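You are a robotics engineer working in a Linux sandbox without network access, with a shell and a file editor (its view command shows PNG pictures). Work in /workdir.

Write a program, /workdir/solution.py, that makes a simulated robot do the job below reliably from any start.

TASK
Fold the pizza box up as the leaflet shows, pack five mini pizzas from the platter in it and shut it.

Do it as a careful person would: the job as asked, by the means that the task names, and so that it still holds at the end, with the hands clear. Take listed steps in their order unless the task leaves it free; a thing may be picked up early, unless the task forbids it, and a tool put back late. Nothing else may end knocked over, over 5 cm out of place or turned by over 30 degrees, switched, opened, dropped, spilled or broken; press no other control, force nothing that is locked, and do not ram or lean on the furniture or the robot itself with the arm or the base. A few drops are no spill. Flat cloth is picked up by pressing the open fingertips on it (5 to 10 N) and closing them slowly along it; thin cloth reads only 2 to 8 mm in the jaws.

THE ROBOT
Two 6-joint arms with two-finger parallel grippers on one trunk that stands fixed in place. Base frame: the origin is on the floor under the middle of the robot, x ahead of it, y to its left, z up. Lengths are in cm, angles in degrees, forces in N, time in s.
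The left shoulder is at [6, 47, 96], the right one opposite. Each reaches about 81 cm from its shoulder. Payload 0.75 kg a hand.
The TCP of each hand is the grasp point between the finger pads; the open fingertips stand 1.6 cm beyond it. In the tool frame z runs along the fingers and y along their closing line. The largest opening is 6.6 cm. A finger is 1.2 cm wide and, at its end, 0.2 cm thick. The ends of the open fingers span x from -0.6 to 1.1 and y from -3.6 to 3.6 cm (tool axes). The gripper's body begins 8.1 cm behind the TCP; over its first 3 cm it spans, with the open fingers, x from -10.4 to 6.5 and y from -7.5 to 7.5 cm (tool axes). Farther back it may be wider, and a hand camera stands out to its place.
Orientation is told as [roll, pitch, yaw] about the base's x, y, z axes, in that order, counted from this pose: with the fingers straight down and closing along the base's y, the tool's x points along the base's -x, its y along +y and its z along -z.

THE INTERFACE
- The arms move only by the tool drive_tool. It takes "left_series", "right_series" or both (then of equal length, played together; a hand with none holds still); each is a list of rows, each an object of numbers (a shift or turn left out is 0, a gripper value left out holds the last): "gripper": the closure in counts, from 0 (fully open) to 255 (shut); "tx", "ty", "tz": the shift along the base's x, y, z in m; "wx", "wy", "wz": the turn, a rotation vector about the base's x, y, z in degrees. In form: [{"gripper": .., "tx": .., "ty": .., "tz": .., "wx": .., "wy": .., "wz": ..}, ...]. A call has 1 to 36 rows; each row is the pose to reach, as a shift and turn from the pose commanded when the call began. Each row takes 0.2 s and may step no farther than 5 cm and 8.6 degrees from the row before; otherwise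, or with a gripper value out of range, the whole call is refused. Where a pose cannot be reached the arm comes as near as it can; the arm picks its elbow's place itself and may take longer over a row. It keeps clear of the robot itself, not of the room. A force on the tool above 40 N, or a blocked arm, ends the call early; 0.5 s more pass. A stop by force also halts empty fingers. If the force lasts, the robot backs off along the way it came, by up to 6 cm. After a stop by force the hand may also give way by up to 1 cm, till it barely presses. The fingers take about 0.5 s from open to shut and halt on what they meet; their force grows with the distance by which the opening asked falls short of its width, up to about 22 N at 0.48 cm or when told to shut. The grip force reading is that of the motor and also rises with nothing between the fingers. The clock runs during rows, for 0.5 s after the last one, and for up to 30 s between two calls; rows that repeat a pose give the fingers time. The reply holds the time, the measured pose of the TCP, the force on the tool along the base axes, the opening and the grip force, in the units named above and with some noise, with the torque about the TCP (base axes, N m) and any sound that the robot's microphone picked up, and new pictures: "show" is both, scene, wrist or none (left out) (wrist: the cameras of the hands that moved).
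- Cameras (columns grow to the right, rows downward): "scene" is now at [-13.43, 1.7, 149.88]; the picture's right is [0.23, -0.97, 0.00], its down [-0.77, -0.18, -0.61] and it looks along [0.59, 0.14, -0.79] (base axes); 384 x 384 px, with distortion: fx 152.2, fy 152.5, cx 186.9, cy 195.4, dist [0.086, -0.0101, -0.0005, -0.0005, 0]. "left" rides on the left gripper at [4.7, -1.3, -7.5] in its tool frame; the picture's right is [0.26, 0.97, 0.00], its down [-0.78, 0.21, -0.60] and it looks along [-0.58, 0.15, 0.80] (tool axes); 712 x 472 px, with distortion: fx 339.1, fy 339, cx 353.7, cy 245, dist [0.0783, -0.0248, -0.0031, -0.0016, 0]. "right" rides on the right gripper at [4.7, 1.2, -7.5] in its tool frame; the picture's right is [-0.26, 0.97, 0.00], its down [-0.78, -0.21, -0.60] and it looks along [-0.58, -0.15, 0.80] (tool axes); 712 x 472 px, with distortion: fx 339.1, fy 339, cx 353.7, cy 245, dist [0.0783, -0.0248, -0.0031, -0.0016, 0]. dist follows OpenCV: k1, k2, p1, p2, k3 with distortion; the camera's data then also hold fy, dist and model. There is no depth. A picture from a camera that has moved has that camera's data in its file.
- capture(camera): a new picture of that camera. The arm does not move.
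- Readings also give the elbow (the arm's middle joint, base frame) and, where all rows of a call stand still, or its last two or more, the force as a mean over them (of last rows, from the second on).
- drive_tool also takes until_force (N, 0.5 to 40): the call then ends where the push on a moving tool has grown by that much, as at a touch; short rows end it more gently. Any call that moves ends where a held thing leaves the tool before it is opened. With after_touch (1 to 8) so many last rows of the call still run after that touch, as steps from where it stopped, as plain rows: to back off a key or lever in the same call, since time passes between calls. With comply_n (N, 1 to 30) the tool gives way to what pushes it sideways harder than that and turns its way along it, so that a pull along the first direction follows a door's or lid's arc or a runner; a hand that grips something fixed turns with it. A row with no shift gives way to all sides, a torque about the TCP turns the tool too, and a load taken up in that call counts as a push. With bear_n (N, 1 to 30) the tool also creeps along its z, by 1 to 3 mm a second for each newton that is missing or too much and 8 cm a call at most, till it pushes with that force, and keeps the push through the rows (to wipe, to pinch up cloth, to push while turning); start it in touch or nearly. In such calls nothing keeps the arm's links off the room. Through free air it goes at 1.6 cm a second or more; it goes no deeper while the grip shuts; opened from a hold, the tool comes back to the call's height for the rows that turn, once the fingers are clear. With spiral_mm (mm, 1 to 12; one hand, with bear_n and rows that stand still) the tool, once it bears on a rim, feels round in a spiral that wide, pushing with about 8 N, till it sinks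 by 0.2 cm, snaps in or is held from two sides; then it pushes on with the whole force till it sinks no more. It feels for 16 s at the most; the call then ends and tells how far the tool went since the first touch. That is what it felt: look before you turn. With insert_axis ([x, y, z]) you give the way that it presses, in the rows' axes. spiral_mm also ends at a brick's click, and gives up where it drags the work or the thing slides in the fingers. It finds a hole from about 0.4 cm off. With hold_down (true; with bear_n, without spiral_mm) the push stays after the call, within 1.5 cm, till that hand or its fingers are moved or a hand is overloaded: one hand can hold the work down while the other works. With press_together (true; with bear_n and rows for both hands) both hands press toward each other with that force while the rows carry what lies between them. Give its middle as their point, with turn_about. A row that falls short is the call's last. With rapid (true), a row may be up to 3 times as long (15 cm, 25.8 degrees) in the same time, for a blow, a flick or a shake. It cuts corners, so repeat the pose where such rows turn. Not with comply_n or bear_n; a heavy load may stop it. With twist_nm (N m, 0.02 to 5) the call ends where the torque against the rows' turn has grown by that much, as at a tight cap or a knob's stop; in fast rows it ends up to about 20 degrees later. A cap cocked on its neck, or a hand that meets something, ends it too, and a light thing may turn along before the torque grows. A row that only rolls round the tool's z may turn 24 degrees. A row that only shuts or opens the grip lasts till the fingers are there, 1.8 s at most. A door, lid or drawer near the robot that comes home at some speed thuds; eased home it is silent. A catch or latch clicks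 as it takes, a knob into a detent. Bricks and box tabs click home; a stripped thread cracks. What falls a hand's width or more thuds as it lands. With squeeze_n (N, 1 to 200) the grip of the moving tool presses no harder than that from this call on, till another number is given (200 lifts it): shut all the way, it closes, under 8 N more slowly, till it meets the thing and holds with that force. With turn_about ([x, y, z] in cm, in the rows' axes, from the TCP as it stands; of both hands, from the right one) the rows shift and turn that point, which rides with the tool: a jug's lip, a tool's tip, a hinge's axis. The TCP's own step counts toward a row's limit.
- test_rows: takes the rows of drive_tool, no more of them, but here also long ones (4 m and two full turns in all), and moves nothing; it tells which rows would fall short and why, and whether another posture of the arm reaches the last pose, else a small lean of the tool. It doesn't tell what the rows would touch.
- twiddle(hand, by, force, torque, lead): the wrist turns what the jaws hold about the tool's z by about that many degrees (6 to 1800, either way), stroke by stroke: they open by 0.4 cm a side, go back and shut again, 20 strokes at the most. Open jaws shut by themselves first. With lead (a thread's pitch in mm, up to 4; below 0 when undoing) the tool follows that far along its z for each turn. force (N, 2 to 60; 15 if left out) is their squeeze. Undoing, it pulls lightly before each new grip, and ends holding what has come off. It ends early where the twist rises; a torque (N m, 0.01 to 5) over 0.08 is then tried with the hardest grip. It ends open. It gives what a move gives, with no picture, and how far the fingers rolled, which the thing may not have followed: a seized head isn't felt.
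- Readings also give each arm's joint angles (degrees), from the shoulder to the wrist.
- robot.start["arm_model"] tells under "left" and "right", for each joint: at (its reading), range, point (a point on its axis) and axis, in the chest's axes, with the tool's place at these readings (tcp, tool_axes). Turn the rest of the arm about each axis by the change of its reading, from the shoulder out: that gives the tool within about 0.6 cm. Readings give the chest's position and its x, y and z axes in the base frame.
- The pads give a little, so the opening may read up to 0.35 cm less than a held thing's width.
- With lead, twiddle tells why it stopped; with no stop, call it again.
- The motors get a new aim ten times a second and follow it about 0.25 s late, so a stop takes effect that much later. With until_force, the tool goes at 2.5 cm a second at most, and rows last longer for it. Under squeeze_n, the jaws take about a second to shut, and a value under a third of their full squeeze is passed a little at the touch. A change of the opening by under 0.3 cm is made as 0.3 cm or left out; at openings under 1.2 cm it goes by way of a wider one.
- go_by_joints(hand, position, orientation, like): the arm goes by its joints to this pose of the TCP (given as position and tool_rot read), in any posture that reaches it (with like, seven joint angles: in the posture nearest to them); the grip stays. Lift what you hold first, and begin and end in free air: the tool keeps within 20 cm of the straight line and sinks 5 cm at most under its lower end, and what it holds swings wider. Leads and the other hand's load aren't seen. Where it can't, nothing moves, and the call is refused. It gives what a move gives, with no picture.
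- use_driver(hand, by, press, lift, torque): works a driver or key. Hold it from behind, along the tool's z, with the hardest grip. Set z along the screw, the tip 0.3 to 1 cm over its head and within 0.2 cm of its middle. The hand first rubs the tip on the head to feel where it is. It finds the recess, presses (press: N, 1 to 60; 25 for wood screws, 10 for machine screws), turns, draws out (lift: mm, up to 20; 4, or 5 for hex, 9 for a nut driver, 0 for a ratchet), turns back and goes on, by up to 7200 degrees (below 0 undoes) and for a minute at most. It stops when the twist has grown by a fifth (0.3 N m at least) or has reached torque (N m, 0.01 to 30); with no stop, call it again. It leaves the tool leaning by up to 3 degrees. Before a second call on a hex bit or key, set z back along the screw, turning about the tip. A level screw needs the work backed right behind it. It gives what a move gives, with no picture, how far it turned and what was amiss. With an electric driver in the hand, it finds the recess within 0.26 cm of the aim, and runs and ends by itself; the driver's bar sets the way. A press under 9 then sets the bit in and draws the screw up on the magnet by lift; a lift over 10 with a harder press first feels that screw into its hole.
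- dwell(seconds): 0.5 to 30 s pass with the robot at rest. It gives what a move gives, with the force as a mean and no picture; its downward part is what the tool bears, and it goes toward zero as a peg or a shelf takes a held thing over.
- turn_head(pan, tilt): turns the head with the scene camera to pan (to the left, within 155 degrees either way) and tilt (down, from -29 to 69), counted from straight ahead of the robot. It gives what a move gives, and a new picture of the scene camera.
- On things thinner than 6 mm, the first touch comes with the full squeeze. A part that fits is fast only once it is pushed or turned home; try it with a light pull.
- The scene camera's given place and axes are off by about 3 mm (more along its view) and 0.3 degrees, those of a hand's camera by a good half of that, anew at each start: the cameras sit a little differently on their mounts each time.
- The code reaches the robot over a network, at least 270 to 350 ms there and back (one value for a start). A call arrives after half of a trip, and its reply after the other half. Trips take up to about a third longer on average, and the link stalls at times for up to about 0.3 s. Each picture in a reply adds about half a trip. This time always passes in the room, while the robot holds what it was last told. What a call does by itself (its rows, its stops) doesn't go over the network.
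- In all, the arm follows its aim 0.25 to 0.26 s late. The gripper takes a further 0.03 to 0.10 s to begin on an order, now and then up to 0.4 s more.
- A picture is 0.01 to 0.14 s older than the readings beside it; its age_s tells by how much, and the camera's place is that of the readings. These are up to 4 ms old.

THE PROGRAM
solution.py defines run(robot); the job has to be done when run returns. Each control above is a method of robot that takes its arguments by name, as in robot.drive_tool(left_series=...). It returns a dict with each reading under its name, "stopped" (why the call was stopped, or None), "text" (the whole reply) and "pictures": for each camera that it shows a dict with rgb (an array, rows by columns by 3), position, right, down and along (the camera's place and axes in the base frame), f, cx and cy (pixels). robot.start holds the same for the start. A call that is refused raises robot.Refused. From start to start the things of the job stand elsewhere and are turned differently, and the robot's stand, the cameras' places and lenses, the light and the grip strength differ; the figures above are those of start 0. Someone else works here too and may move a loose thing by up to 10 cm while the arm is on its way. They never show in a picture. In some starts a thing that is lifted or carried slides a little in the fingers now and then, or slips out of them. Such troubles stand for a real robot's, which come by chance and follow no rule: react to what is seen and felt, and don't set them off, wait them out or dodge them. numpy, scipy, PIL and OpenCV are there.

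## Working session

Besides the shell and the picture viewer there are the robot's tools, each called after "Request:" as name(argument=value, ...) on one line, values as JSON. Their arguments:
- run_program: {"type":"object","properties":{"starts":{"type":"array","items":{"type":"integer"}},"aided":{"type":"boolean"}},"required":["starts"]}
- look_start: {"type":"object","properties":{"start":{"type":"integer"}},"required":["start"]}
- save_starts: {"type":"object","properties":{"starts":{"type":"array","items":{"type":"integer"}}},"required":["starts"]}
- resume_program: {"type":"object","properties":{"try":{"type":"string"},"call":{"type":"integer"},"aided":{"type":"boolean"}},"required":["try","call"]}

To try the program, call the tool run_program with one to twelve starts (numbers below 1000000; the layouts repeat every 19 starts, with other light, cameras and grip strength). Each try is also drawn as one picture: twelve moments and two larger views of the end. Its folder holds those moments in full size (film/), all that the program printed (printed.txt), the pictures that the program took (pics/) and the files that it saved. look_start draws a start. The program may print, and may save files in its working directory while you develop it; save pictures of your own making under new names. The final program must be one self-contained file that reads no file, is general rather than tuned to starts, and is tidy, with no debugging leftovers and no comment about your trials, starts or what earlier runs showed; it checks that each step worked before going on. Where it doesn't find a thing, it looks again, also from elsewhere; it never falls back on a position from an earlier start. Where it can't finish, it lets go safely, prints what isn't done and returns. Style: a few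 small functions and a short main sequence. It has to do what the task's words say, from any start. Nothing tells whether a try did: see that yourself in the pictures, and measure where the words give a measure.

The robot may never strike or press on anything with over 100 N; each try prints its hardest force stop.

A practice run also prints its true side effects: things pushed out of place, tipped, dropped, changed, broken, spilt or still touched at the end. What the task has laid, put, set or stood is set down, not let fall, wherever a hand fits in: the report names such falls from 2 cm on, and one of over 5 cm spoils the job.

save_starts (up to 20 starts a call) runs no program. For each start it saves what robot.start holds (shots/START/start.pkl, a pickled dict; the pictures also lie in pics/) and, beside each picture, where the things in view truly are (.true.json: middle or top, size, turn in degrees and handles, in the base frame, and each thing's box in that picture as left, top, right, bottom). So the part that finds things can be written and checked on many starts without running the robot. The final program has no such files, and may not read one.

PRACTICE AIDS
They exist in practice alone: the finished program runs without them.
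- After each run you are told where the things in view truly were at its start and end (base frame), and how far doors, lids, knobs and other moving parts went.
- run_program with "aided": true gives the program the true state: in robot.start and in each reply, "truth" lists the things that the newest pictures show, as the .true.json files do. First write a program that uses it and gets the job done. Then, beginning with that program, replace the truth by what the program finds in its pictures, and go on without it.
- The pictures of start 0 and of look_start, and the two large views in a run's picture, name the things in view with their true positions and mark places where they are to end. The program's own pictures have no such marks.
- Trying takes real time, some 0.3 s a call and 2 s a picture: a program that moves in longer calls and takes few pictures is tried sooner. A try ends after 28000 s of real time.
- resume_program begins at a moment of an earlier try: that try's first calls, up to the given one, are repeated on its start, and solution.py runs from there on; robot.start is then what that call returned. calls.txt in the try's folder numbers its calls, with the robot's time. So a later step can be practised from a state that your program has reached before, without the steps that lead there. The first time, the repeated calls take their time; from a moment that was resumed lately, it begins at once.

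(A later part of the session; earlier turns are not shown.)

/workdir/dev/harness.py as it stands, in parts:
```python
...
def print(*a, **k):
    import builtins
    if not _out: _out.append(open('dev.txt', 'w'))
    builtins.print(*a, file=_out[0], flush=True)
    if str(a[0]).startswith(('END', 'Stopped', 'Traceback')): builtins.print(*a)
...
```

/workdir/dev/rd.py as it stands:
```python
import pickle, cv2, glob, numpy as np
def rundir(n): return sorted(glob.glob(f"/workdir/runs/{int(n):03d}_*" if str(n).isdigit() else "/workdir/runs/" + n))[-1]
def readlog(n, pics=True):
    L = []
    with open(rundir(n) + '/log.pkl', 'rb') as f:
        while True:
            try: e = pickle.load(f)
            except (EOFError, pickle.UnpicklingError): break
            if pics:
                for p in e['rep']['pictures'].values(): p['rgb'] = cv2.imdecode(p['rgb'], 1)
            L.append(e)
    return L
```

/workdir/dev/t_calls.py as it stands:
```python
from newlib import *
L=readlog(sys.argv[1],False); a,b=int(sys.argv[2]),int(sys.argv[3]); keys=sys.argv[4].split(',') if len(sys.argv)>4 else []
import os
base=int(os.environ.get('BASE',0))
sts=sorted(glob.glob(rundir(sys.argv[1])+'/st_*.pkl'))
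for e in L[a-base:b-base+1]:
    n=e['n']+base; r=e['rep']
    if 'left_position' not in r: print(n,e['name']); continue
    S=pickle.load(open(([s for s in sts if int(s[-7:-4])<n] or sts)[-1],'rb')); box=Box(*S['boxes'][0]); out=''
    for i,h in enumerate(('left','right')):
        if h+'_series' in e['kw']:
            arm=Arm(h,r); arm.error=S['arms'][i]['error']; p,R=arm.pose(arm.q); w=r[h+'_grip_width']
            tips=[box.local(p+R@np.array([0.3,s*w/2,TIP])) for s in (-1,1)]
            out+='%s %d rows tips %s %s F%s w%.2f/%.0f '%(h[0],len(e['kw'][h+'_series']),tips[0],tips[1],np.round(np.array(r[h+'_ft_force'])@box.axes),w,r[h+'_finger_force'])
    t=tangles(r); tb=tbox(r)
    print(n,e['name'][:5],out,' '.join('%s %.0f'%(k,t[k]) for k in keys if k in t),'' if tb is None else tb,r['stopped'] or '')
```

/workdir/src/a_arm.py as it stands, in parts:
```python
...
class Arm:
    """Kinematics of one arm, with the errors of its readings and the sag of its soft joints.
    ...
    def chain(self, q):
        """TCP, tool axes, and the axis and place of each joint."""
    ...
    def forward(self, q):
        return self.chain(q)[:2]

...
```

```bash
cd /workdir; cat src/b_see.py
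```

```text
# ---------------------------------------------------------------- the box

CARD = 0.3
TABLE = 74.0


def mirrored(points):
    return points + [(-u, v) for u, v in points[::-1]]


def make_panels():
    """name: (parent, a point of the crease, direction from the crease outward, outline), all in the flat blank."""
    panels = {
        'base': (None, (0, 0), (0, 0), mirrored([(9.65, -10.16), (9.65, 10.16)])),
        'front': ('base', (0, -10.16), (0, -1), mirrored([(9.75, -14.96), (9.75, -10.16)])),
        'top': ('front', (0, -14.96), (0, -1), mirrored([(9.3, -15.64), (9.3, -14.96)])),
        'inner': ('top', (0, -15.64), (0, -1), mirrored([(9.2, -20.2), (9.3, -15.64)])),
        'back': ('base', (0, 10.16), (0, 1), mirrored([(9.65, 10.16), (9.65, 14.96)])),
        'lid': ('back', (0, 14.96), (0, 1), mirrored([(9.2, 14.96), (9.2, 34.3)])),
        'flap': ('lid', (0, 34.3), (0, 1), mirrored([(8.75, 34.3), (7.6, 38.4)]))}
    for s, k in ((-1, '-'), (1, '+')):
        for name, parent, crease, out, outline in (
                ('side', 'base', (9.65, 0), (1, 0), [(9.65, -9.83), (14.45, -9.83), (14.45, 9.83), (9.65, 9.83)]),
                ('front ear', 'side' + k, (0, -9.83), (0, -1), [(9.95, -15.75), (13.1, -15.75), (14.3, -13.95), (14.3, -9.83), (9.95, -9.83)]),
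                ('back ear', 'side' + k, (0, 9.83), (0, 1), [(9.95, 9.83), (14.3, 9.83), (14.3, 13.5), (13.2, 15.35), (9.95, 15.35)]),
                ('wing', 'lid', (9.2, 26), (1, 0), [(9.2, 15.5), (10.4, 15.85), (11.5, 16.8), (12.4, 18.2), (13.15, 20.1), (13.15, 32.3), (9.2, 33.7)])):
            panels[name + k] = (parent, (s * crease[0], crease[1]), (s * out[0], out[1]), [(s * u, v) for u, v in outline[::s]])
    return panels


PANELS = make_panels()
NAMES = list(PANELS)
OUTLINES = [np.array(panel[3], float) for panel in PANELS.values()]
EDGES = [np.roll(outline, -1, 0) - outline for outline in OUTLINES]
OUTWARD = [np.c_[e[:, 1], -e[:, 0]] / np.linalg.norm(e, axis=1, keepdims=True) for e in EDGES]


def make_samples():
    """Points on the panels' outlines and on the two slots: panel, u, v, outward u, outward v, is a slot."""
    samples = [(0, s * u, -9.55, 0, 1, 1) for s in (-1, 1) for u in np.linspace(3.8, 6.8, 8)]
    for i in range(len(NAMES)):
        for corner, edge, out in zip(OUTLINES[i], EDGES[i], OUTWARD[i]):
            count = max(1, round(np.linalg.norm(edge) / 0.6))
            samples += [(i, *(corner + edge * (k + 0.5) / count), *out, 0) for k in range(count)]
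    return np.array(samples)


SAMPLES = make_samples()


def flat(v):
    return np.array([v[0], v[1], 0.0])


def family(names):
    """Indices of these panels and of all that hang on them."""
    names = set(names)
    for name, panel in PANELS.items():
        if panel[0] in names:
            names.add(name)
    return [NAMES.index(name) for name in names]


class Box:
    """Where the box is and how far each crease is folded."""
    outlines = OUTLINES

    def __init__(self, place, yaw, angles=None):
        self.place, self.yaw = np.array(place, float), wrapped(yaw)
        self.angles = dict(dict.fromkeys(NAMES[1:], 0.0), **(angles or {}))
        self.axes = rz(np.radians(yaw))

    def but(self, shift=(0, 0), turn=0.0, angles=None):
        return type(self)(self.place + flat(shift), self.yaw + turn, {**self.angles, **(angles or {})})

    def world(self, p):
        return self.place + np.asarray(p, float) @ self.axes.T

    def local(self, p):
        return (p - self.place) @ self.axes

    def hand(self, pose):
        """A hand's pose (TCP, axes, gap, push) taken from the box's axes to the base frame."""
        p, axes, gap, push = pose
        return self.world(p), self.axes @ axes, gap, self.axes @ push

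    def frames(self):
        """For each panel, the turn and shift that take points of the flat blank to the base frame."""
        turns, shifts = [self.axes], [self.place + UP * CARD / 2]
        for name, (parent, crease, out, _) in list(PANELS.items())[1:]:
            (c, s), e, h, i = cos_sin(self.angles[name]), flat(out), flat(crease), NAMES.index(parent)
            fold = np.eye(3) + (c - 1) * (np.outer(e, e) + np.outer(UP, UP)) + s * (np.outer(UP, e) - np.outer(e, UP))
            turns.append(turns[i] @ fold)
            shifts.append(shifts[i] + turns[i] @ (h - fold @ h))
        return np.array(turns), np.array(shifts)

    def point(self, name, p):
        """A point of a panel, given as in the flat blank, in the box's own axes."""
        return self.local(carry(self.frames(), [NAMES.index(name)], [p])[0])


class Platter(Box):
    """Where the platter is: a shape of one panel, with v along its length."""
    half = np.array([7.8, 12.5, 0])
    outlines = [np.array(mirrored([(half[0], -half[1]), (half[0], half[1])]))]

    def points(self, share=1.0):
        """Points all over it, or over so much of its middle."""
        return self.world(square((0, 0), 1, 0.05).reshape(-1, 2) @ np.eye(2, 3) * self.half * share)


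def carry(frames, panels, points):
    return np.einsum('nij,nj->ni', frames[0][panels], points) + frames[1][panels]


def first_hit(frames, eye, points):
    """The nearest panel on each ray from eye through a point (or -1), and the share of the way to the point."""
    nearest, which = np.full(len(points), np.inf), np.full(len(points), -1)
    for i, (turn, shift) in enumerate(zip(*frames)):
        start, ray = (eye - shift) @ turn, (points - eye) @ turn
        share = -start[2] / np.where(np.abs(ray[:, 2]) < 1e-9, 1e-9, ray[:, 2])
        outside = (start[:2] + share[:, None] * ray[:, :2]) @ OUTWARD[i].T - (OUTLINES[i] * OUTWARD[i]).sum(1)
        hit = (share > 0) & (share < nearest) & (outside.max(1) < 0.17)
        nearest[hit], which[hit] = share[hit], i
    return which, nearest


# ---------------------------------------------------------------- seeing

SILHOUETTE, OVERLAP, SLOT, CREASE = range(4)
CAMERA_PLAY = 0.4, 0.2
CELL, HALF = 0.5, 90
GRID = np.stack(np.meshgrid(np.arange(-20, 100, CELL), np.arange(-80, 110, CELL), indexing='ij'), -1)
CELLS = GRID @ np.eye(2, 3) + UP * TABLE


def camera_of(picture):
    u, _, v = np.linalg.svd(np.array([picture['right'], picture['down'], picture['along']]).T)
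    return u @ v, np.array(picture['position'], float)


def unit(v):
    return v / (np.linalg.norm(v, axis=-1, keepdims=True) + 1e-9)


class View:
    """A picture and the pose of its camera. Its layers are tan-ness, log brightness, 'not the robot' and redness."""

    def __init__(self, picture, axes, eye):
        self.picture, self.axes, self.eye = picture, axes, eye
        rgb = cv2.GaussianBlur(picture['rgb'].astype(np.float32), (0, 0), 0.8)
        total = rgb.sum(2) + 25
        tan, bright = (rgb[..., 0] - rgb[..., 2]) / total, np.percentile(total, 85)
        self.grey = np.percentile(tan[total > 0.7 * bright], 10)
        robot = (total < 0.45 * bright) & (tan < self.grey + 0.06) | (total < 0.17 * bright)
        self.layers = np.dstack([tan, np.log(total), ~robot, rgb @ [1, -2, 1] / total]).astype(np.float32)
        self.card = np.clip((tan - self.grey - 0.07) / 0.03, -1, 1) * ~robot

    def project(self, points, nudge=np.zeros(6)):
        """Pixels of points; nudge turns and shifts the camera. Points outside its field go far off."""
        c, pic = (points - self.eye - nudge[3:]) @ rotation(nudge[:3]) @ self.axes, self.picture
        x, y = c[..., 0] / np.maximum(c[..., 2], 0.01), c[..., 1] / np.maximum(c[..., 2], 0.01)
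        r2 = np.minimum(x * x + y * y, 3.0)
        k1, k2, p1, p2, k3 = pic['dist']
        gain = 1 + r2 * (k1 + r2 * (k2 + r2 * k3))
        return np.stack([pic['f'] * (x * gain + 2 * p1 * x * y + p2 * (r2 + 2 * x * x)) + pic['cx'],
                         pic['fy'] * (y * gain + 2 * p2 * x * y + p1 * (r2 + 2 * y * y)) + pic['cy']], -1)

    def from_above(self, image, height, grid=GRID):
        """The image laid on a level plane."""
        pixels = self.project(np.dstack([grid, np.full(grid.shape[:2], height)])).clip(-9, 9999).astype(np.float32)
        return cv2.remap(image, pixels[..., 0], pixels[..., 1], cv2.INTER_LINEAR)


def visible_edges(view, box, nudge=np.zeros(6)):
    """The samples of the box's outline that the view should show: their panel, point, pixel, normal and kind."""
    frames, eye = box.frames(), view.eye + nudge[3:]
    panel, slot = SAMPLES[:, 0].astype(int), SAMPLES[:, 5] > 0
    point = np.c_[SAMPLES[:, 1:3], np.zeros(len(panel))]
    out, face = np.einsum('nij,nj->ni', frames[0][panel, :, :2], SAMPLES[:, 3:5]), frames[0][panel, :, 2]
    along, ray = np.cross(face, out), unit(carry(frames, panel, point) - eye)
    across = unit(np.cross(along, ray))
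    across *= np.where((across * out).sum(1) < 0, -1, 1)[:, None]
    facing = (face * ray).sum(1)
    point[:, 2] = CARD / 2 * np.where(slot, -np.sign(facing), np.sign((across * face).sum(1)))
    place = carry(frames, panel, point)
    inside, (beyond, share), farther = first_hit(frames, eye, place - across * 0.4)[0], \
        first_hit(frames, eye, place + across * 0.45), first_hit(frames, eye, place + across * 0.9)[0]
    depth = (share - 1) * np.linalg.norm(place - eye, axis=1)
    level = (beyond >= 0) & (np.abs(depth) < 0.5) & ((frames[0][beyond, :, 2] * face).sum(1) > 0.94)
    kind = np.select([slot, level, (beyond < 0) & (farther < 0)], [SLOT, CREASE, SILHOUETTE], OVERLAP)
    pixel = view.project(place, nudge)
    normal = unit(view.project(place + along * 0.1, nudge) - pixel)[:, ::-1] * [1, -1]
    normal *= np.sign((normal * (view.project(place + across * 0.1, nudge) - pixel)).sum(1))[:, None]
    seen = (inside == panel) & (np.abs(facing) > 0.12) & ((kind != OVERLAP) | (beyond >= 0) & (depth > -0.8))
    seen &= (pixel > 3).all(1) & (pixel < np.array(view.layers.shape[1::-1]) - 4).all(1)
    return panel[seen], point[seen], pixel[seen], normal[seen], kind[seen]


def match_edges(view, pixel, normal, kind, reach):
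    """Seek each edge along its normal: how many pixels off it lies, how strong it is, and whether it is in sight.

    Beyond a silhouette the picture is less tan or, where the card juts out over a tiled floor, a little redder.
    """
    span = np.arange(-reach - 8, reach + 9, dtype=np.float32)
    at = (pixel[:, None] + normal[:, None] * span[None, :, None]).astype(np.float32)
    layers = cv2.remap(view.layers, at[..., 0], at[..., 1], cv2.INTER_LINEAR) if len(at) else np.zeros((0, len(span), 4))
    tan, light, clear, red = layers.transpose(2, 0, 1)
    middle = np.arange(8, len(span) - 8)

    def mean(layer, first, last):
        return np.mean([layer[:, middle + k] for k in range(first, last + 1)], 0)

    in_sight = np.minimum(mean(clear, -7, -3), mean(clear, 3, 7)) > 0.7
    step = (mean(tan, -3, -1) - mean(tan, 1, 3)) / 0.05 * np.clip((mean(tan, -7, -4) - mean(tan, 4, 7)) / 0.07, 0, 1)
    redder = mean(red, 4, 7) - mean(red, -7, -4)
    floor = (mean(red, 1, 3) - mean(red, -3, -1)) / 0.028 * np.clip(redder / 0.04, 0, 1) * (redder < 0.11)
    shade = np.abs(mean(light, -2, -1) - mean(light, 1, 2)) / 0.05
    slit = (np.minimum(mean(tan, -8, -6), mean(tan, 6, 8)) - mean(tan, -3, 3)) / 0.02
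    groove = (np.minimum(mean(light, -8, -5), mean(light, 5, 8)) - mean(light, -2, 2)) / 0.03
    score = np.choose(kind[:, None], [np.maximum(step, floor), shade, slit, groove]) * in_sight
    best = np.argmax(np.minimum(score, 4 + 0.2 * score) * (1 - 0.4 * (span[middle] / (reach + 1)) ** 2), 1).clip(1, len(middle) - 2)
    a, b, c = (score[np.arange(len(best)), best + k] for k in (-1, 0, 1))
    fine = np.clip(0.5 * (a - c) / np.minimum(a - 2 * b + c, -1e-6), -0.5, 0.5)
    return span[middle][best] + fine, b * (b >= np.maximum(a, c)), in_sight[:, reach]


class Fit:
    """Lays the box on some views. The unknowns: a nudge of each camera (6), of the box (3) and of the free creases."""

    def __init__(self, views, box, camera, pose, creases, reaches, ignore=()):
        self.views, self.start, self.creases = views, box, list(creases)
        self.prior = np.r_[np.tile(np.repeat([np.radians(camera[0]), camera[1]], 3), len(views)), pose[0], pose[0], pose[1], list(creases.values())]
        self.x, self.agreement, self.count = np.zeros(len(self.prior)), 0.0, 0
        self.covariance = np.diag(self.prior ** 2)
        for reach in reaches:
            self.refine(reach, family(ignore))
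        self.nudges, self.box = self.unpack(self.x)

    def unpack(self, x):
        nudges, shift, (turn, *folds) = np.split(x, 6 * len(self.views) + np.array([0, 2]))
        return nudges.reshape(-1, 6), self.start.but(shift, turn, {n: self.start.angles[n] + d for n, d in zip(self.creases, folds)})

    def refine(self, reach, ignore):
        kinds = [SILHOUETTE] if reach > 16 else [SILHOUETTE, SLOT] if reach > 8 else range(4)
        (nudges, box), parts = self.unpack(self.x), []
        for view, nudge in zip(self.views, nudges):
            edges = visible_edges(view, box, nudge)
            panel, point, pixel, normal, kind = (e[np.isin(edges[4], kinds) & ~np.isin(edges[0], ignore)] for e in edges)
            parts.append((panel, point, pixel, normal, kind, *match_edges(view, pixel, normal, kind, reach)))
        pixel, normal, kind, off, strength, in_sight = map(np.concatenate, list(zip(*parts))[2:])

        def misses(x):
            nudges, box = self.unpack(x)
            frames = box.frames()
            moved = np.vstack([view.project(carry(frames, *part[:2]), nudge) for view, nudge, part in zip(self.views, nudges, parts)])
            return ((moved - pixel) * normal).sum(1) - off

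        x0, miss0 = self.x, misses(self.x)
        slope = np.array([(misses(x0 + d) - miss0) / d.sum() for d in np.diag(self.prior * 1e-3)]).T
        trust = (strength > 1) * np.array([1, 0.4, 1, 0.4])[kind] / (2.5 + reach / 5) ** 2
        for scale in np.maximum(reach / np.array([1, 2, 4, 4, 6, 6]), 1):
            miss = miss0 + slope @ (self.x - x0)
            weight = trust / (1 + (miss / scale) ** 2) ** 2
            self.covariance = np.linalg.inv(slope.T @ (slope * weight[:, None]) + np.diag(self.prior ** -2))
            self.x = self.x - self.covariance @ (slope.T @ (weight * miss) + self.x / self.prior ** 2)
        expected = slope[in_sight & (kind == SILHOUETTE), nudges.size:nudges.size + 3]
        found = slope[in_sight & (kind == SILHOUETTE) & (strength > 1) & (np.abs(miss) < 2.2), nudges.size:nudges.size + 3]
        self.count = len(found)
        self.agreement = np.linalg.eigvals(np.linalg.solve(expected.T @ expected + np.diag([200, 200, 8]), found.T @ found)).real.min()

    @property
    def good(self):
        """Whether enough of the outline was found, for every way in which the box could be off; many views need a smaller share."""
        return self.count >= 25 and self.agreement > (0.3 if len(self.views) < 3 else 0.2)

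    def evidence(self, angles=None, names=NAMES):
        """How well the box lies on the views with these angles: by its area, and by the edges of the named panels."""
        box, score = self.box.but(angles=angles), 0.0
        for view, nudge in zip(self.views, self.nudges):
            edges = visible_edges(view, box, nudge)
            pixel, normal, kind = (e[np.isin(edges[0], family(names)) & (edges[4] != CREASE)] for e in edges[2:])
            off, strength, in_sight = match_edges(view, pixel, normal, kind, 4)
            found = np.clip(strength / 2, 0, 1) * np.exp(-(off / 2.5) ** 2)
            score += cover(view, box, nudge) / 260 + np.where(kind == SILHOUETTE, found - 0.4, 0.6 * found - 0.2) @ in_sight
        return score


def cover(view, box, nudge):
    """The pixels of card that the box covers in a view, less the pixels of other things."""
    frames, mask = box.frames(), np.zeros(view.card.shape, np.uint8)
    for i, outline in enumerate(OUTLINES):
        rim = (outline[:, None] + EDGES[i][:, None] * np.linspace(0, 0.9, 10)[:, None]).reshape(-1, 2)
        pixels = view.project(carry(frames, [i] * len(rim), np.c_[rim, np.zeros(len(rim))]), nudge)
        cv2.fillPoly(mask, [np.round(pixels.clip(-9999, 9999) * 16).astype(np.int32)], 1, shift=4)
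    return view.card[mask > 0].sum()


def track(views, box, unsure):
    """Refit the box in views of a hand camera; unsure gives the range of each crease that may have moved."""
    loose = {name: 5.0 for name, angle in box.angles.items() if abs(angle) > 3 and name not in unsure}
    fits = [Fit(views, box, CAMERA_PLAY, (1.5, 5), loose, reaches, unsure) for reaches in ((12, 8, 6, 4), (40, 24, 12, 8, 6, 4))]
    fit, angles = max(fits, key=lambda f: f.count), {}
    for name, (low, high) in unsure.items():
        angles[name] = max(np.arange(low, high + 0.1, 2.0),
                           key=lambda a: fit.evidence({**angles, name: a}, [name]) - ((a - box.angles[name]) / (high - low) * 4) ** 2)
    return Fit(views, fit.box.but(angles=angles), CAMERA_PLAY, (0.5, 2), {**loose, **dict.fromkeys(unsure, 5.0)}, (8, 6, 4, 4))


def card_map(view):
    """The table from above: 1 where it looks like card, -1 where it is bare, 0 where it is hidden."""
    tan, light, clear, _ = view.from_above(view.layers, TABLE + CARD).transpose(2, 0, 1)
    near = (clear > 0.9) & (np.abs(GRID - [42, 5]) < [20, 50]).all(-1)
    bare = np.percentile(tan[near & (light > np.median(light[near]) - 0.1)], 25)
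    return (np.clip((tan - bare - 0.065) / 0.03, -1, 1) * (clear > 0.5)).astype(np.float32)


def shadow(box, eye, margin=0.0):
    """The box as seen from eye, on a square of grid cells round its place."""
    frames, image = box.frames(), np.zeros((2 * HALF + 1, 2 * HALF + 1), np.uint8)
    for i, outline in enumerate(box.outlines):
        corners = carry(frames, [i] * len(outline), np.c_[outline, np.zeros(len(outline))])
        corners = eye + (corners - eye) * ((TABLE + CARD - eye[2]) / (corners[:, 2:] - eye[2]))
        cells = np.round(((corners - box.place)[:, 1::-1] / CELL + HALF) * 16).astype(np.int32)
        cv2.fillPoly(image, [cells], 1, shift=4)
    size = 2 * int(margin / CELL) + 1
    return cv2.dilate(image, cv2.getStructuringElement(cv2.MORPH_ELLIPSE, (size, size))).astype(np.float32)


def covers(box, eye, points, margin):
    """Which points of the table the box hides from eye."""
    cells = np.round((points - box.place)[..., :2] / CELL + HALF).astype(int).clip(0, 2 * HALF)
    return shadow(box, eye, margin)[cells[..., 0], cells[..., 1]] > 0


def crowds(box, platter):
    """Whether the platter lies in the box's place, or close to it."""
    return covers(box, box.place + UP * 999, platter.points(), 1.5).any()


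def find_shape(seen, eye, boxes, within, least):
    """The one of these shapes, shifted by no more than within, that fits a map of the table best; None if none fits well enough."""
    best = least, None
    for box in boxes:
        inner, outer = shadow(box, eye), shadow(box, eye, 2.5)
        score = cv2.filter2D(seen, -1, (inner - 1.5 * (outer - inner)) / inner.sum(), borderType=cv2.BORDER_CONSTANT)
        score *= np.linalg.norm(GRID - box.place[:2], axis=-1) < within
        if score.max() > best[0]:
            best = score.max(), box.but(GRID[np.unravel_index(score.argmax(), score.shape)] - box.place[:2])
    return best[1]


def square(centre, half, cell):
    """A grid of points on a square."""
    ticks = np.arange(-round(half / cell), round(half / cell) + 1) * cell
    return np.stack(np.meshgrid(centre[0] + ticks, centre[1] + ticks, indexing='ij'), -1)


def redness(view, height, grid):
    """How red the picture is on a level plane; card, wood and the table give about 0."""
    red, green, blue = view.from_above(view.picture['rgb'].astype(np.float32), height, grid).transpose(2, 0, 1)
    return (red - 2 * green + blue) / (red + green + blue + 25)


def find_pizzas(view, centre, half):
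    """The places of the pizzas in a square round centre, clearest first: red discs with a paler ring all round."""
    grid, patch = square(centre, half, 0.25), square((0, 0), 4, 0.25)
    red, radius = redness(view, centre[2], grid), np.linalg.norm(patch, axis=-1)
    disc, ring = (radius > 0.7) & (radius < 1.9), (radius > 2.8) & (radius < 3.9)
    halves = [patch @ cos_sin(angle) > 0.5 for angle in range(0, 360, 60)]
    score = np.min([cv2.filter2D(red, -1, (disc & h) / (disc & h).sum() - (ring & h) / (ring & h).sum()) for h in halves], 0)
    peaks = (score > 0.035) & (score == cv2.dilate(score, np.ones((25, 25))))
    return [np.array([*p, centre[2]]) for p in grid[peaks][np.argsort(-score[peaks])]]


def sauce_centre(view, place):
    """The exact middle of a pizza in a close view, or None if its sauce is not seen whole."""
    grid = square(place, 3.2, 0.05)
    red = cv2.GaussianBlur(redness(view, place[2], grid), (0, 0), 1)
    sauce = (red > 0.55 * np.percentile(red, 92)) & (np.linalg.norm(grid - place[:2], axis=-1) < 2.9)
    hull = cv2.convexHull(grid[sauce].astype(np.float32))
    middle, radius = cv2.minEnclosingCircle(hull)
    return np.array([*middle, place[2]]) if 1.6 < radius < 2.5 and cv2.contourArea(hull) > 2.6 * radius ** 2 else None
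```

```bash
cd /workdir/dev; python3 t_calls.py 074_start57 446 500 2>&1 | cut -c1-260; cat ../runs/074_start57/dev.txt | tail -30 | cut -c1-220
```

```text
446 turn_   [40.7  4.  -1. ] 
447 drive r 16 rows tips [ 20.14 -13.56   6.92] [ 14.63 -10.02   6.9 ] F[-9. -6.  1.] w6.55/0   [40.7  4.  -1. ] 
448 drive r 1 rows tips [ 20.29 -13.48   6.97] [14.78 -9.94  6.94] F[-4. -2.  1.] w6.55/0   [40.7  4.  -1. ] 
449 drive r 4 rows tips [ 19.78 -13.7    2.82] [ 14.25 -10.19   2.88] F[-8. -6.  3.] w6.55/0   [40.7  4.  -1. ] 
450 drive r 3 rows tips [ 21.23 -13.35   7.16] [15.73 -9.79  7.16] F[ 1.  1. -4.] w6.55/0   [40.7  4.  -1. ] 
451 drive r 1 rows tips [ 21.27 -13.33   7.28] [15.76 -9.78  7.28] F[ 1.  1. -4.] w6.55/0   [40.7  4.  -1. ] 
452 drive r 4 rows tips [ 20.98 -13.68   3.4 ] [ 15.49 -10.11   3.4 ] F[1. 1. 2.] w6.55/0   [40.7  4.  -1. ] 
453 drive r 7 rows tips [ 20.57 -13.85   2.26] [ 15.07 -10.29   2.34] F[-4. -3. -0.] w6.55/0   [40.7  4.  -1. ] stopped in row 3 (right hand): the force on the tool changed by as much as was asked; the commanded pose now lies on the row's line, as far along as
454 drive l 5 rows tips [-11.52  24.78  27.51] [-11.63  31.39  27.56] F[ 0.  1. -4.] w6.61/0   [40.7  4.  -1. ] 
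455 drive r 12 rows tips [ 20.53 -13.81  13.76] [ 15.01 -10.28  13.81] F[ 2.  3. -4.] w6.55/0   [40.7  4.  -1. ] 
456 drive l 1 rows tips [-11.71  24.65  26.51] [-11.8   31.26  26.53] F[ 1. -1.  2.] w6.61/0   [40.7  4.  -1. ] 
457 go_by   [40.7  4.  -1. ] 
458 drive r 16 rows tips [-10.51 -39.35  26.5 ] [-10.59 -32.8   26.47] F[4. 3. 1.] w6.55/0   [40.7  4.  -1. ] 
459 go_by   [40.7  4.  -1. ] 
460 turn_   [40.7  4.  -1. ] 
461 drive r 12 rows tips [ -7.03 -18.87  20.68] [-12.37 -15.07  20.66] F[-0. -1.  3.] w6.55/0   [40.7  4.  -1. ] 
462 drive r 1 rows tips [ -7.03 -18.87  20.65] [-12.37 -15.07  20.61] F[-0. -0.  3.] w6.55/0   [40.7  4.  -1. ] 
463 drive r 12 rows tips [-10.56 -39.54  26.66] [-10.67 -32.99  26.66] F[-3. -2. -3.] w6.55/0   [40.7  4.  -1. ] 
464 drive r 12 rows tips [-3.24 -9.76 23.72] [-8.75 -6.22 23.71] F[-4. -7. -1.] w6.55/0   [40.7  4.  -1. ] 
465 drive r 1 rows tips [-3.19 -9.72 23.75] [-8.7  -6.17 23.75] F[-5. -7. -2.] w6.55/0   [40.7  4.  -1. ] 
466 drive r 6 rows tips [ 1.11 -8.52 21.75] [-5.44 -8.82 21.75] F[-7. -7. -3.] w6.55/0   [40.7  4.  -1. ] 
467 drive r 1 rows tips [ 1.13 -8.5  21.76] [-5.42 -8.8  21.76] F[-6. -7. -2.] w6.55/0   [40.7  4.  -1. ] 
468 turn_   [40.7  4.  -1. ] 
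469 drive r 9 rows tips [ 19.53 -13.76   6.71] [ 13.97 -10.29   6.73] F[-1. -1.  3.] w6.55/0   [40.7  4.  -1. ] 
470 drive r 1 rows tips [ 19.48 -13.79   6.57] [ 13.93 -10.31   6.6 ] F[-1. -1.  2.] w6.55/0   [40.7  4.  -1. ] 
471 drive r 1 rows tips [ 21.14 -13.46   6.94] [15.62 -9.93  6.93] F[-9. -7.  1.] w6.55/0   [40.7  4.  -1. ] 
472 drive r 1 rows tips [ 21.21 -13.48   6.94] [15.69 -9.95  6.92] F[-10.  -7.   1.] w6.55/0   [40.7  4.  -1. ] 
473 drive r 4 rows tips [ 21.22 -13.61   3.34] [ 15.7  -10.07   3.32] F[0. 1. 2.] w6.55/0   [40.7  4.  -1. ] 
474 drive r 7 rows tips [ 21.2  -13.67   1.61] [ 15.67 -10.16   1.62] F[3. 3. 0.] w6.55/0   [40.7  4.  -1. ] stopped in row 7 (right hand): the force on the tool changed by as much as was asked; the commanded pose now lies on the row's line, as far along as th
475 drive l 5 rows tips [-11.49  24.52  27.12] [-11.57  31.13  27.18] F[-1.  1. -3.] w6.61/0   [40.7  4.  -1. ] 
476 drive r 12 rows tips [ 21.16 -13.7   13.47] [ 15.64 -10.17  13.47] F[ 1.  1. -4.] w6.55/0   [40.7  4.  -1. ] 
477 drive l 1 rows tips [-11.37  24.48  26.51] [-11.48  31.09  26.53] F[ 3. -2.  2.] w6.61/0   [40.7  4.  -1. ] 
478 go_by   [40.7  4.  -1. ] 
479 drive r 16 rows tips [-10.38 -39.59  26.14] [-10.49 -33.04  26.15] F[4. 4. 1.] w6.55/0   [40.7  4.  -1. ] 
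480 go_by   [40.7  4.  -1. ] 
481 turn_   [40.7  4.  -1. ] 
482 drive r 12 rows tips [ -6.65 -19.05  20.49] [-12.   -15.28  20.45] F[-0.  0.  2.] w6.55/0   [40.7  4.  -1. ] 
483 drive r 1 rows tips [ -6.65 -19.03  20.47] [-12.01 -15.26  20.42] F[ 0. -1.  3.] w6.55/0   [40.7  4.  -1. ] 
484 drive r 12 rows tips [-10.53 -39.72  26.54] [-10.65 -33.17  26.55] F[-3. -1. -4.] w6.55/0   [40.7  4.  -1. ] 
485 drive r 12 rows tips [-3.32 -9.73 23.61] [-8.83 -6.18 23.6 ] F[-4. -7. -2.] w6.55/0   [40.7  4.  -1. ] 
486 drive r 1 rows tips [-3.26 -9.65 23.65] [-8.78 -6.12 23.63] F[-4. -8. -2.] w6.55/0   [40.7  4.  -1. ] 
487 drive r 6 rows tips [ 1.   -8.52 21.64] [-5.55 -8.83 21.64] F[-7. -8. -2.] w6.55/0   [40.7  4.  -1. ] 
488 drive r 1 rows tips [ 1.02 -8.52 21.65] [-5.52 -8.81 21.65] F[-5. -7. -2.] w6.55/0   [40.7  4.  -1. ] 
489 turn_   [40.7  4.  -1. ] 
490 drive r 9 rows tips [ 19.38 -14.18   6.59] [ 13.83 -10.7    6.6 ] F[-2. -1.  2.] w6.55/0   [40.7  4.  -1. ] 
491 drive r 1 rows tips [ 19.43 -14.15   6.57] [ 13.89 -10.67   6.58] F[ 1. -0.  3.] w6.55/0   [40.7  4.  -1. ] 
492 drive r 1 rows tips [ 21.42 -13.73   6.83] [ 15.9  -10.2    6.81] F[-9. -6.  1.] w6.55/0   [40.7  4.  -1. ] 
493 drive r 1 rows tips [ 21.54 -13.73   6.84] [ 16.02 -10.2    6.82] F[-11.  -7.   0.] w6.55/0   [40.7  4.  -1. ] 
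494 drive r 4 rows tips [ 21.45 -13.95   3.22] [ 15.96 -10.38   3.21] F[-2. -1.  2.] w6.55/0   [40.7  4.  -1. ] 
495 drive r 7 rows tips [ 21.32 -13.97   1.82] [ 15.82 -10.41   1.82] F[ 0.  0. -1.] w6.55/0   [40.7  4.  -1. ] stopped in row 6 (right hand): the force on the tool changed by as much as was asked; the commanded pose now lies on the row's line, as far along as
496 drive l 5 rows tips [-11.57  24.54  27.24] [-11.7   31.15  27.28] F[ 0. -1. -3.] w6.61/0   [40.7  4.  -1. ] 
497 drive r 12 rows tips [ 21.23 -14.04  13.6 ] [ 15.73 -10.48  13.59] F[ 1.  2. -4.] w6.55/0   [40.7  4.  -1. ] 
498 drive l 1 rows tips [-11.43  24.49  26.48] [-11.54  31.1   26.48] F[-0. -2.  2.] w6.61/0   [40.7  4.  -1. ] 
499 go_by   [40.7  4.  -1. ] 
500 drive r 16 rows tips [-10.25 -39.51  26.45] [-10.37 -32.96  26.46] F[4. 3. 1.] w6.55/0   [40.7  4.  -1. ] 
#612 1692s pizzas_in_box (40.7 4.2 -1) err -0.04 0.15 -0.2 [132 0.85] | top 82/90
  #621 stopped in row 7 (right hand): the force on the tool changed by as much as was asked; the commanded pose now lies on the row's line, as far along as the tool got
Trying again to pack all the pizzas: stopped in row 7 (right hand): the force on the tool changed by as much as was asked; the commanded pose now lies on the row's line, as far along as the tool got
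#628 1692s search (40.5 4.0 -1) err -0.20 0.00 -0.2  | top 82/90
#630 1727s recover (40.9 4.2 -1) err 0.18 0.17 0.2 [122 0.80] | top 82/90
#633 1735s pizzas_in_box (40.7 4.1 -1) err -0.01 0.11 -0.1 [127 0.80] | front 85/89 top 82/90
  #642 stopped in row 7 (right hand): the force on the tool changed by as much as was asked; the commanded pose now lies on the row's line, as far along as the tool got
Trying again to pack all the pizzas: stopped in row 7 (right hand): the force on the tool changed by as much as was asked; the commanded pose now lies on the row's line, as far along as the tool got
#649 1735s search (40.5 4.0 -1) err -0.20 0.00 -0.1  | top 82/90
#651 1769s recover (40.9 4.2 -1) err 0.16 0.17 0.1 [113 0.76] | top 82/90
#654 1777s pizzas_in_box (40.7 4.1 -1) err -0.03 0.12 -0.2 [125 0.79] | top 82/90
  #663 stopped in row 5 (right hand): the force on the tool changed by as much as was asked; the commanded pose now lies on the row's line, as far along as the tool got
Trying again to pack all the pizzas: stopped in row 5 (right hand): the force on the tool changed by as much as was asked; the commanded pose now lies on the row's line, as far along as the tool got
#670 1777s search (40.5 4.0 -1) err -0.20 0.00 -0.2  | top 82/90
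#672 1811s recover (40.9 4.2 -1) err 0.18 0.17 0.1 [116 0.79] | top 82/90
#675 1819s pizzas_in_box (40.7 4.1 -1) err -0.05 0.13 -0.2 [124 0.77] | top 82/90
  #684 stopped in row 5 (right hand): the force on the tool changed by as much as was asked; the commanded pose now lies on the row's line, as far along as the tool got
Trying again to pack all the pizzas: stopped in row 5 (right hand): the force on the tool changed by as much as was asked; the commanded pose now lies on the row's line, as far along as the tool got
#691 1819s search (40.5 4.0 -1) err -0.20 0.00 -0.2  | top 82/90
#693 1852s recover (40.9 4.2 -1) err 0.19 0.17 0.2 [122 0.82] | top 82/90
#696 1860s pizzas_in_box (40.7 4.1 -1) err -0.05 0.08 -0.1 [123 0.79] | top 82/90
  #705 stopped in row 7 (right hand): the force on the tool changed by as much as was asked; the commanded pose now lies on the row's line, as far along as the tool got
Trying again to pack all the pizzas: stopped in row 7 (right hand): the force on the tool changed by as much as was asked; the commanded pose now lies on the row's line, as far along as the tool got
#712 1860s search (40.5 4.0 -1) err -0.20 0.00 -0.1  | top 82/90
#714 1894s recover (40.9 4.2 -1) err 0.15 0.16 0.2 [117 0.81] | top 82/90
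#717 1902s pizzas_in_box (40.7 4.2 -1) err -0.03 0.19 -0.2 [128 0.81] | top 82/90
  #726 stopped in row 7 (right hand): the force on the tool changed by as much as was asked; the commanded pose now lies on the row's line, as far along as the tool got
Trying again to pack all the pizzas: stopped in row 7 (right hand): the force on the tool changed by as much as was asked; the commanded pose now lies on the row's line, as far along as the tool got
Stopped: could not pack all the pizzas. Not done: pack, shut, tidy up.
END [40.7  4.  -1. ] side+ 89 top 90 front 89 inner 90 wing- 90 flap 56 lid -2 be+ 93
```

```bash
cd /workdir/dev; cat newlib.py | head -40; cat > t_desc.py <<'EOF'
from newlib import *
import os
rows=[]
for d in sorted(glob.glob('/workdir/runs/0[67]*_start*')):
    name=os.path.basename(d)
    if int(name[:3])<int(sys.argv[1]): continue
    try: L=readlog(name,False)
    except Exception as ex: continue
    prev=None
    for e in L:
        if e['kw'].get('until_force') and 'right_series' in e['kw'] and 'right_position' in e['rep']:
            r=e['rep']; arm=Arm('right',r); w=arm.chain(arm.q)[3][3]; span=np.linalg.norm(w-arm.shoulder)
            tilt=np.degrees(np.arccos(-arm.forward(arm.q)[1][2,2]))
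            dF=np.array(r['right_ft_force'])-np.array(prev['right_ft_force'])
            rows.append((span,tilt,bool(r['stopped']),name,e['n'],np.round(dF,1),(r['stopped'] or '')[:17]))
        if 'right_position' in e['rep']: prev=e['rep']
rows.sort(key=lambda x:x[0])
import collections
b=collections.defaultdict(lambda:[0,0])
for x in rows:
    k=int(x[0]) if x[0]>50 else 50
    b[k][0]+=1; b[k][1]+=x[2]
print({k:tuple(v) for k,v in b.items()})
for x in rows:
    if x[2] or x[0]>56: print('%.1f tilt %.0f'%x[:2],*x[2:])
EOF
timeout 500 python3 t_desc.py 62 | cut -c1-150 | tail -70
```

```text
import sys,pickle,glob,json,time
sys.path.insert(0,'/workdir/dev')
for _f in ('a_arm','b_see','c_moves','d_bench','e_job'): exec(compile(open('/workdir/src/%s.py'%_f).read(),_f,'exec'))
from rd import readlog, rundir
np.set_printoptions(precision=2,suppress=True,linewidth=200)
SHORT = {'left side': 'side-', 'right side': 'side+', 'left front ear': 'front ear-', 'right front ear': 'front ear+', 'left back ear': 'back ear-', 'right back ear': 'back ear+',
         'front wall': 'front', 'wall top': 'top', 'inner wall': 'inner', 'back wall': 'back', 'lid': 'lid', 'lid flap': 'flap', 'left lid wing': 'wing-', 'right lid wing': 'wing+'}
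def tangles(r): return {SHORT[t['name'][10:]]: t['now'] for t in r.get('truth') or [] if t['name'][10:] in SHORT}
def tbox(r):
    for t in r.get('truth') or []:
        if t['name']=='pizza box': return np.array([*t['centre'][:2],t['yaw']])
def draw(view,box,nudge=np.zeros(6)):
    im=np.ascontiguousarray(view.picture['rgb'][...,::-1]).copy()
    panel,pt,pix,n,kind=visible_edges(view,box,nudge)
    for p,k in zip(pix,kind): cv2.circle(im,(int(round(p[0]*4)),int(round(p[1]*4))),6,[(0,255,0),(255,0,0),(0,0,255),(255,255,0)][k],-1,cv2.LINE_AA,2)
    return im
{50: (117, 8), 51: (1, 0), 53: (3, 1), 55: (1, 1), 56: (14, 14), 57: (1, 1), 58: (2, 2), 59: (13, 13)}
48.4 tilt 28 True 074_start76 529 [-1.7 -0.3 -3.1] stopped in row 7 
48.5 tilt 28 True 074_start76 611 [ 0.2  0.6 -2.6] stopped in row 7 
48.5 tilt 28 True 074_start76 507 [ 2.   0.1 -4.3] stopped in row 7 
48.5 tilt 28 True 074_start76 567 [ 1.3 -0.4 -2. ] stopped in row 7 
48.5 tilt 28 True 074_start76 589 [-0.4 -0.4 -1.1] stopped in row 7 
48.6 tilt 28 True 074_start76 633 [-1.8 -1.8 -2.7] stopped in row 7 
48.6 tilt 28 True 074_start76 655 [ 1.   2.4 -3.3] stopped in row 7 
48.6 tilt 28 True 074_start76 677 [-1.8 -2.6 -0.8] stopped in row 7 
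53.6 tilt 10 True 063_start10 412 [ 5.3  0.5 -0.2] stopped in row 7 
55.6 tilt 28 True 074_start76 485 [ 5.5  4.  -3.8] stopped in row 5 
56.1 tilt 28 True 074_start57 537 [10.1  5.8 -4.6] stopped in row 5 
56.1 tilt 28 True 074_start57 663 [ 7.8  6.1 -3.9] stopped in row 5 
56.1 tilt 27 True 074_start57 453 [-5.2 -3.  -2.3] stopped in row 3 
56.1 tilt 28 True 074_start57 579 [ 3.6  1.3 -2.6] stopped in row 5 
56.1 tilt 28 True 074_start57 642 [ 3.3  2.3 -2.6] stopped in row 7 
56.1 tilt 28 True 074_start57 516 [-0.4  1.2 -2.1] stopped in row 7 
56.1 tilt 28 True 074_start57 621 [ 7.6  6.2 -3.4] stopped in row 7 
56.1 tilt 28 True 074_start57 705 [ 4.5  3.4 -4.3] stopped in row 7 
56.1 tilt 28 True 074_start57 558 [ 2.   1.3 -3.9] stopped in row 7 
56.2 tilt 28 True 074_start57 474 [ 3.   2.1 -2.1] stopped in row 7 
56.2 tilt 28 True 074_start57 600 [ 2.5  2.4 -3.4] stopped in row 7 
56.2 tilt 28 True 074_start57 684 [ 8.   5.4 -4.1] stopped in row 5 
56.2 tilt 28 True 074_start57 726 [ 3.1  1.2 -3.5] stopped in row 7 
56.2 tilt 28 True 074_start57 495 [ 2.3  0.9 -2.8] stopped in row 6 
57.7 tilt 23 True 074_start0 510 [-7.1 -5.1 -3.5] stopped in row 2 
58.9 tilt 23 True 074_start76 731 [ 8.4  4.7 -3.6] stopped in row 3 
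59.0 tilt 23 True 074_start76 712 [ 1.7  2.2 -2.2] stopped in row 7 
59.2 tilt 18 True 074_start76 756 [-7.6 -6.1 -2.8] stopped in row 4 
59.6 tilt 23 True 074_start0 680 [-1.4 -1.7 -1. ] stopped in row 7 
59.6 tilt 23 True 074_start0 746 [-6.4 -2.8 -2.3] stopped in row 4 
59.6 tilt 23 True 074_start0 790 [11.7  5.1 -3.5] stopped in row 3 
59.6 tilt 23 True 074_start0 658 [ 3.4  2.6 -4.1] stopped in row 4 
59.6 tilt 23 True 074_start0 702 [-2.1 -0.8 -2.1] stopped in row 6 
59.6 tilt 23 True 074_start0 548 [ 3.3  1.8 -3.1] stopped in row 5 
59.6 tilt 23 True 074_start0 768 [ 0.1 -0.9 -3.1] stopped in row 3 
59.6 tilt 23 True 074_start0 636 [-2.1 -1.  -3.3] stopped in row 3 
59.6 tilt 23 True 074_start0 592 [ 2.9  1.8 -4.5] stopped in row 2 
59.7 tilt 23 True 074_start0 724 [-5.8 -2.9 -1. ] stopped in row 4 
59.7 tilt 23 True 074_start0 614 [-10.5  -7.4  -0.5] stopped in row 7 
59.7 tilt 23 True 074_start0 570 [ 1.5  0.4 -1.6] stopped in row 7 
```

```bash
cd /workdir; for s in 0 19 38 76 57; do echo == $s; grep -n -E "^  #|Trying|^#.*(slide|swing|roll|search)|==|step" runs/074_start$s/dev.txt | cut -c1-250 | awk -F'#' '{print}' | sed -n 1,200p | grep -n -E "meet|no way|slide|swing" | cut -c1-230 | head -24; done
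```

```text
== 0
3:10:#32 91s slide (38.6 21.9 28) err 0.21 -0.79 -0.6 [103 0.76] | 
4:11:#37 109s swing (32.0 19.7 11) err 0.06 -0.71 -1.1 [113 0.69] | 
5:12:#43 124s slide (35.7 17.8 12) err 0.15 -0.71 -1.0 [98 0.62] | 
6:13:#48 142s swing (32.2 17.3 3) err 0.04 -0.70 -1.0 [103 0.78] | 
7:14:#54 157s slide (37.6 11.1 3) err 0.04 -0.76 -0.6 [98 0.46] | 
8:21:#95 271s slide (39.0 9.7 4) err 0.21 -0.07 0.0 [104 0.39] | 
17:48:#279 824s slide (40.7 4.1 6) err 0.25 -0.11 -0.4 [66 0.36] | front 52/47
18:49:  #292  left hand out of reach, approached as far as the arm can: row 11 (row 11: the arm would meet the other arm; short by 1.4
19:50:Trying again to roll the front wall: it found no way there; nothing moved
20:51:  #293  left hand out of reach, approached as far as the arm can: row 1 (row 1: the arm would meet the other arm; short by 1.6 c
23:55:  #321  left hand out of reach, approached as far as the arm can: row 10 (row 10: the arm would meet the other arm; short by 1.1
24:56:Trying again to roll the front wall: it found no way there; nothing moved
25:57:  #322  left hand out of reach, approached as far as the arm can: row 1 (row 1: the arm would meet the other arm; short by 1.5 c
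31:64:#366 1109s slide (39.6 4.0 -3) err 0.16 0.03 -0.5 [59 0.39] | front 84/89
33:79:#502 1548s slide (39.1 4.4 -4) err -0.06 -0.21 -0.3 [97 0.29][206 0.69] | front 84/89 top 82/87 wing- 95/90
== 19
3:10:#32 90s slide (38.7 21.7 28) err 0.11 -0.72 -0.5 [103 0.74] | 
4:11:#37 108s swing (32.2 19.5 11) err 0.12 -0.65 -0.5 [117 0.79] | 
5:12:#42 126s swing (29.2 19.0 4) err 0.11 -0.53 -0.4 [99 0.34] | 
6:13:#48 142s slide (36.0 12.5 4) err 0.05 -0.62 -0.8 [93 0.35] | 
7:14:#54 155s slide (38.8 10.0 5) err -0.06 -0.72 -0.4 [109 0.72] | 
15:47:#274 803s slide (38.5 9.7 8) err 0.07 -0.11 -0.4 [96 0.55] | 
18:52:#302 888s slide (41.0 4.4 8) err 0.12 -0.05 -0.3 [72 0.63] | 
20:54:  #318  left hand out of reach, approached as far as the arm can: row 10 (row 10: the arm would meet the other arm; short by 1.7
21:55:Trying again to roll the front wall: it found no way there; nothing moved
22:56:  #319  left hand out of reach, approached as far as the arm can: row 1 (row 1: the arm would meet the other arm; short by 1.3 c
25:60:  #347  left hand out of reach, approached as far as the arm can: row 10 (row 10: the arm would meet the other arm; short by 1.0
26:61:Trying again to roll the front wall: it found no way there; nothing moved
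27:62:  #348  left hand out of reach, approached as far as the arm can: row 1 (row 1: the arm would meet the other arm; short by 1.4 c
30:66:  #376  left hand out of reach, approached as far as the arm can: row 10 (row 10: the arm would meet the other arm; short by 1.0
31:67:Trying again to roll the front wall: it found no way there; nothing moved
32:68:  #377  left hand out of reach, approached as far as the arm can: row 1 (row 1: the arm would meet the other arm; short by 1.4 c
36:73:  #408  left hand out of reach, approached as far as the arm can: row 10 (row 10: the arm would meet the other arm; short by 1.0
37:74:Trying again to roll the front wall: it found no way there; nothing moved
38:76:  #409  left hand out of reach, approached as far as the arm can: row 1 (row 1: the arm would meet the other arm; short by 1.6 c
== 38
3:10:#32 91s slide (39.2 21.5 28) err -0.15 -0.80 -1.3 [108 0.65] | 
4:11:#37 110s swing (32.2 19.1 10) err -0.18 -0.81 -1.3 [113 0.61] | 
5:12:#42 127s swing (29.5 18.7 3) err -0.30 -0.64 -1.3 [101 0.69] | 
6:13:#48 143s slide (36.9 11.4 6) err -0.18 -0.74 -1.5 [107 0.70] | 
7:20:#89 259s slide (39.5 9.7 7) err -0.02 -0.01 0.2 [113 0.53] | 
9:24:#117 341s slide (39.9 9.7 10) err 0.01 -0.08 0.2 [107 0.57] | 
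10:25:#123 360s swing (37.5 9.9 5) err -0.01 0.26 -0.1 [118 0.59] | 
11:26:#130 378s slide (39.4 10.1 6) err 0.08 0.00 -0.3 [112 0.57] | 
12:32:#185 539s slide (39.0 10.0 6) err -0.02 -0.01 0.1 [112 0.70] | 
16:46:#288 857s slide (40.9 3.7 6) err 0.02 -0.08 -0.6 [73 0.65] | front 52/48
17:47:  #301  left hand out of reach, approached as far as the arm can: row 10 (row 10: the arm would meet the other arm; short by 1.1
18:48:Trying again to roll the front wall: it found no way there; nothing moved
19:49:  #302  left hand out of reach, approached as far as the arm can: row 1 (row 1: the arm would meet the other arm; short by 1.5 c
23:54:  #333  left hand out of reach, approached as far as the arm can: row 10 (row 10: the arm would meet the other arm; short by 0.7
24:55:Trying again to roll the front wall: it found no way there; nothing moved
25:56:  #334  left hand out of reach, approached as far as the arm can: row 1 (row 1: the arm would meet the other arm; short by 1.6 c
28:60:  #362  left hand out of reach, approached as far as the arm can: row 10 (row 10: the arm would meet the other arm; short by 0.3
29:61:Trying again to roll the front wall: it found no way there; nothing moved
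30:62:  #363  left hand out of reach, approached as far as the arm can: row 1 (row 1: the arm would meet the other arm; short by 1.6 c
37:70:#410 1243s slide (42.0 4.1 14) err -0.17 0.02 -0.4 [74 0.69] | top 83/89
38:79:#492 1508s slide (41.5 4.5 14) err -0.41 0.04 -0.5 [68 0.74] | top 83/89
39:80:  #495  left hand out of reach, approached as far as the arm can: row 8 (row 8: the arm would meet the robot's body; short by 1.
40:81:  #496  left hand out of reach, approached as far as the arm can: row 1 (row 1: the arm would meet the robot's body; short by 0.
41:83:  #506  left hand out of reach, approached as far as the arm can: row 8 (row 8: the arm would meet the robot's body; short by 0.
== 76
3:10:#34 95s slide (39.2 19.9 27) err 0.22 -0.68 -0.6 [106 0.26][222 0.55] | 
4:11:#39 114s swing (32.4 17.6 9) err 0.19 -0.68 -0.7 [115 0.58] | 
5:12:#44 131s swing (29.8 17.3 3) err 0.04 -0.58 -1.3 [98 0.61] | 
6:13:#50 147s slide (36.0 12.0 4) err 0.05 -0.62 -0.9 [95 0.57] | 
7:14:#56 160s slide (39.1 9.5 5) err 0.02 -0.78 -1.2 [109 0.68] | 
9:26:#138 400s slide (38.8 9.6 6) err 0.18 -0.16 -0.3 [110 0.57] | 
13:42:#259 774s slide (40.8 3.4 6) err 0.12 -0.19 -0.5 [76 0.57] | 
14:43:  #272  left hand out of reach, approached as far as the arm can: row 11 (row 11: the arm would meet the other arm; short by 0.9
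15:44:Trying again to roll the front wall: it found no way there; nothing moved
16:45:  #273  left hand out of reach, approached as far as the arm can: row 1 (row 1: the arm would meet the other arm; short by 1.6 c
20:50:  #304  left hand out of reach, approached as far as the arm can: row 10 (row 10: the arm would meet the other arm; short by 0.7
21:51:Trying again to roll the front wall: it found no way there; nothing moved
22:52:  #305  left hand out of reach, approached as far as the arm can: row 1 (row 1: the arm would meet the other arm; short by 1.6 c
25:56:#327 984s slide (40.1 4.0 3) err 0.15 -0.18 -0.3 [69 0.37] | inner 50/62 fe- 74/79
31:74:#477 1476s slide (39.5 4.7 -1) err -0.04 0.04 -0.4 [129 0.84] | wing- 96/90
41:90:  #545  right hand out of reach, approached as far as the arm can: row 10 (row 10: the arm would meet the robot's body; short by
42:91:Trying again to pack all the pizzas: it found no way there; nothing moved
== 57
3:10:#32 91s slide (38.9 22.1 28) err 0.09 -0.70 -1.4 [109 0.85] | 
4:11:#37 109s swing (32.1 19.7 9) err 0.06 -0.69 -0.5 [121 0.82] | 
5:12:#42 126s swing (29.6 19.4 3) err -0.01 -0.53 -0.9 [96 0.66] | 
6:13:#48 142s slide (35.8 12.7 5) err -0.10 -0.64 -1.2 [101 0.58] | 
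7:14:#54 155s slide (38.8 10.1 5) err -0.04 -0.66 -0.9 [109 0.67] | 
9:26:#136 391s slide (38.8 9.4 6) err 0.30 -0.04 0.1 [109 0.65] | 
13:43:#267 790s slide (40.9 3.5 6) err 0.34 0.03 0.2 [74 0.56] | front 52/48
17:58:#400 1221s slide (39.9 4.2 2) err 0.06 0.12 0.1 [72 0.74] | top 84/90 be- 86/90 wing- 29/35
```

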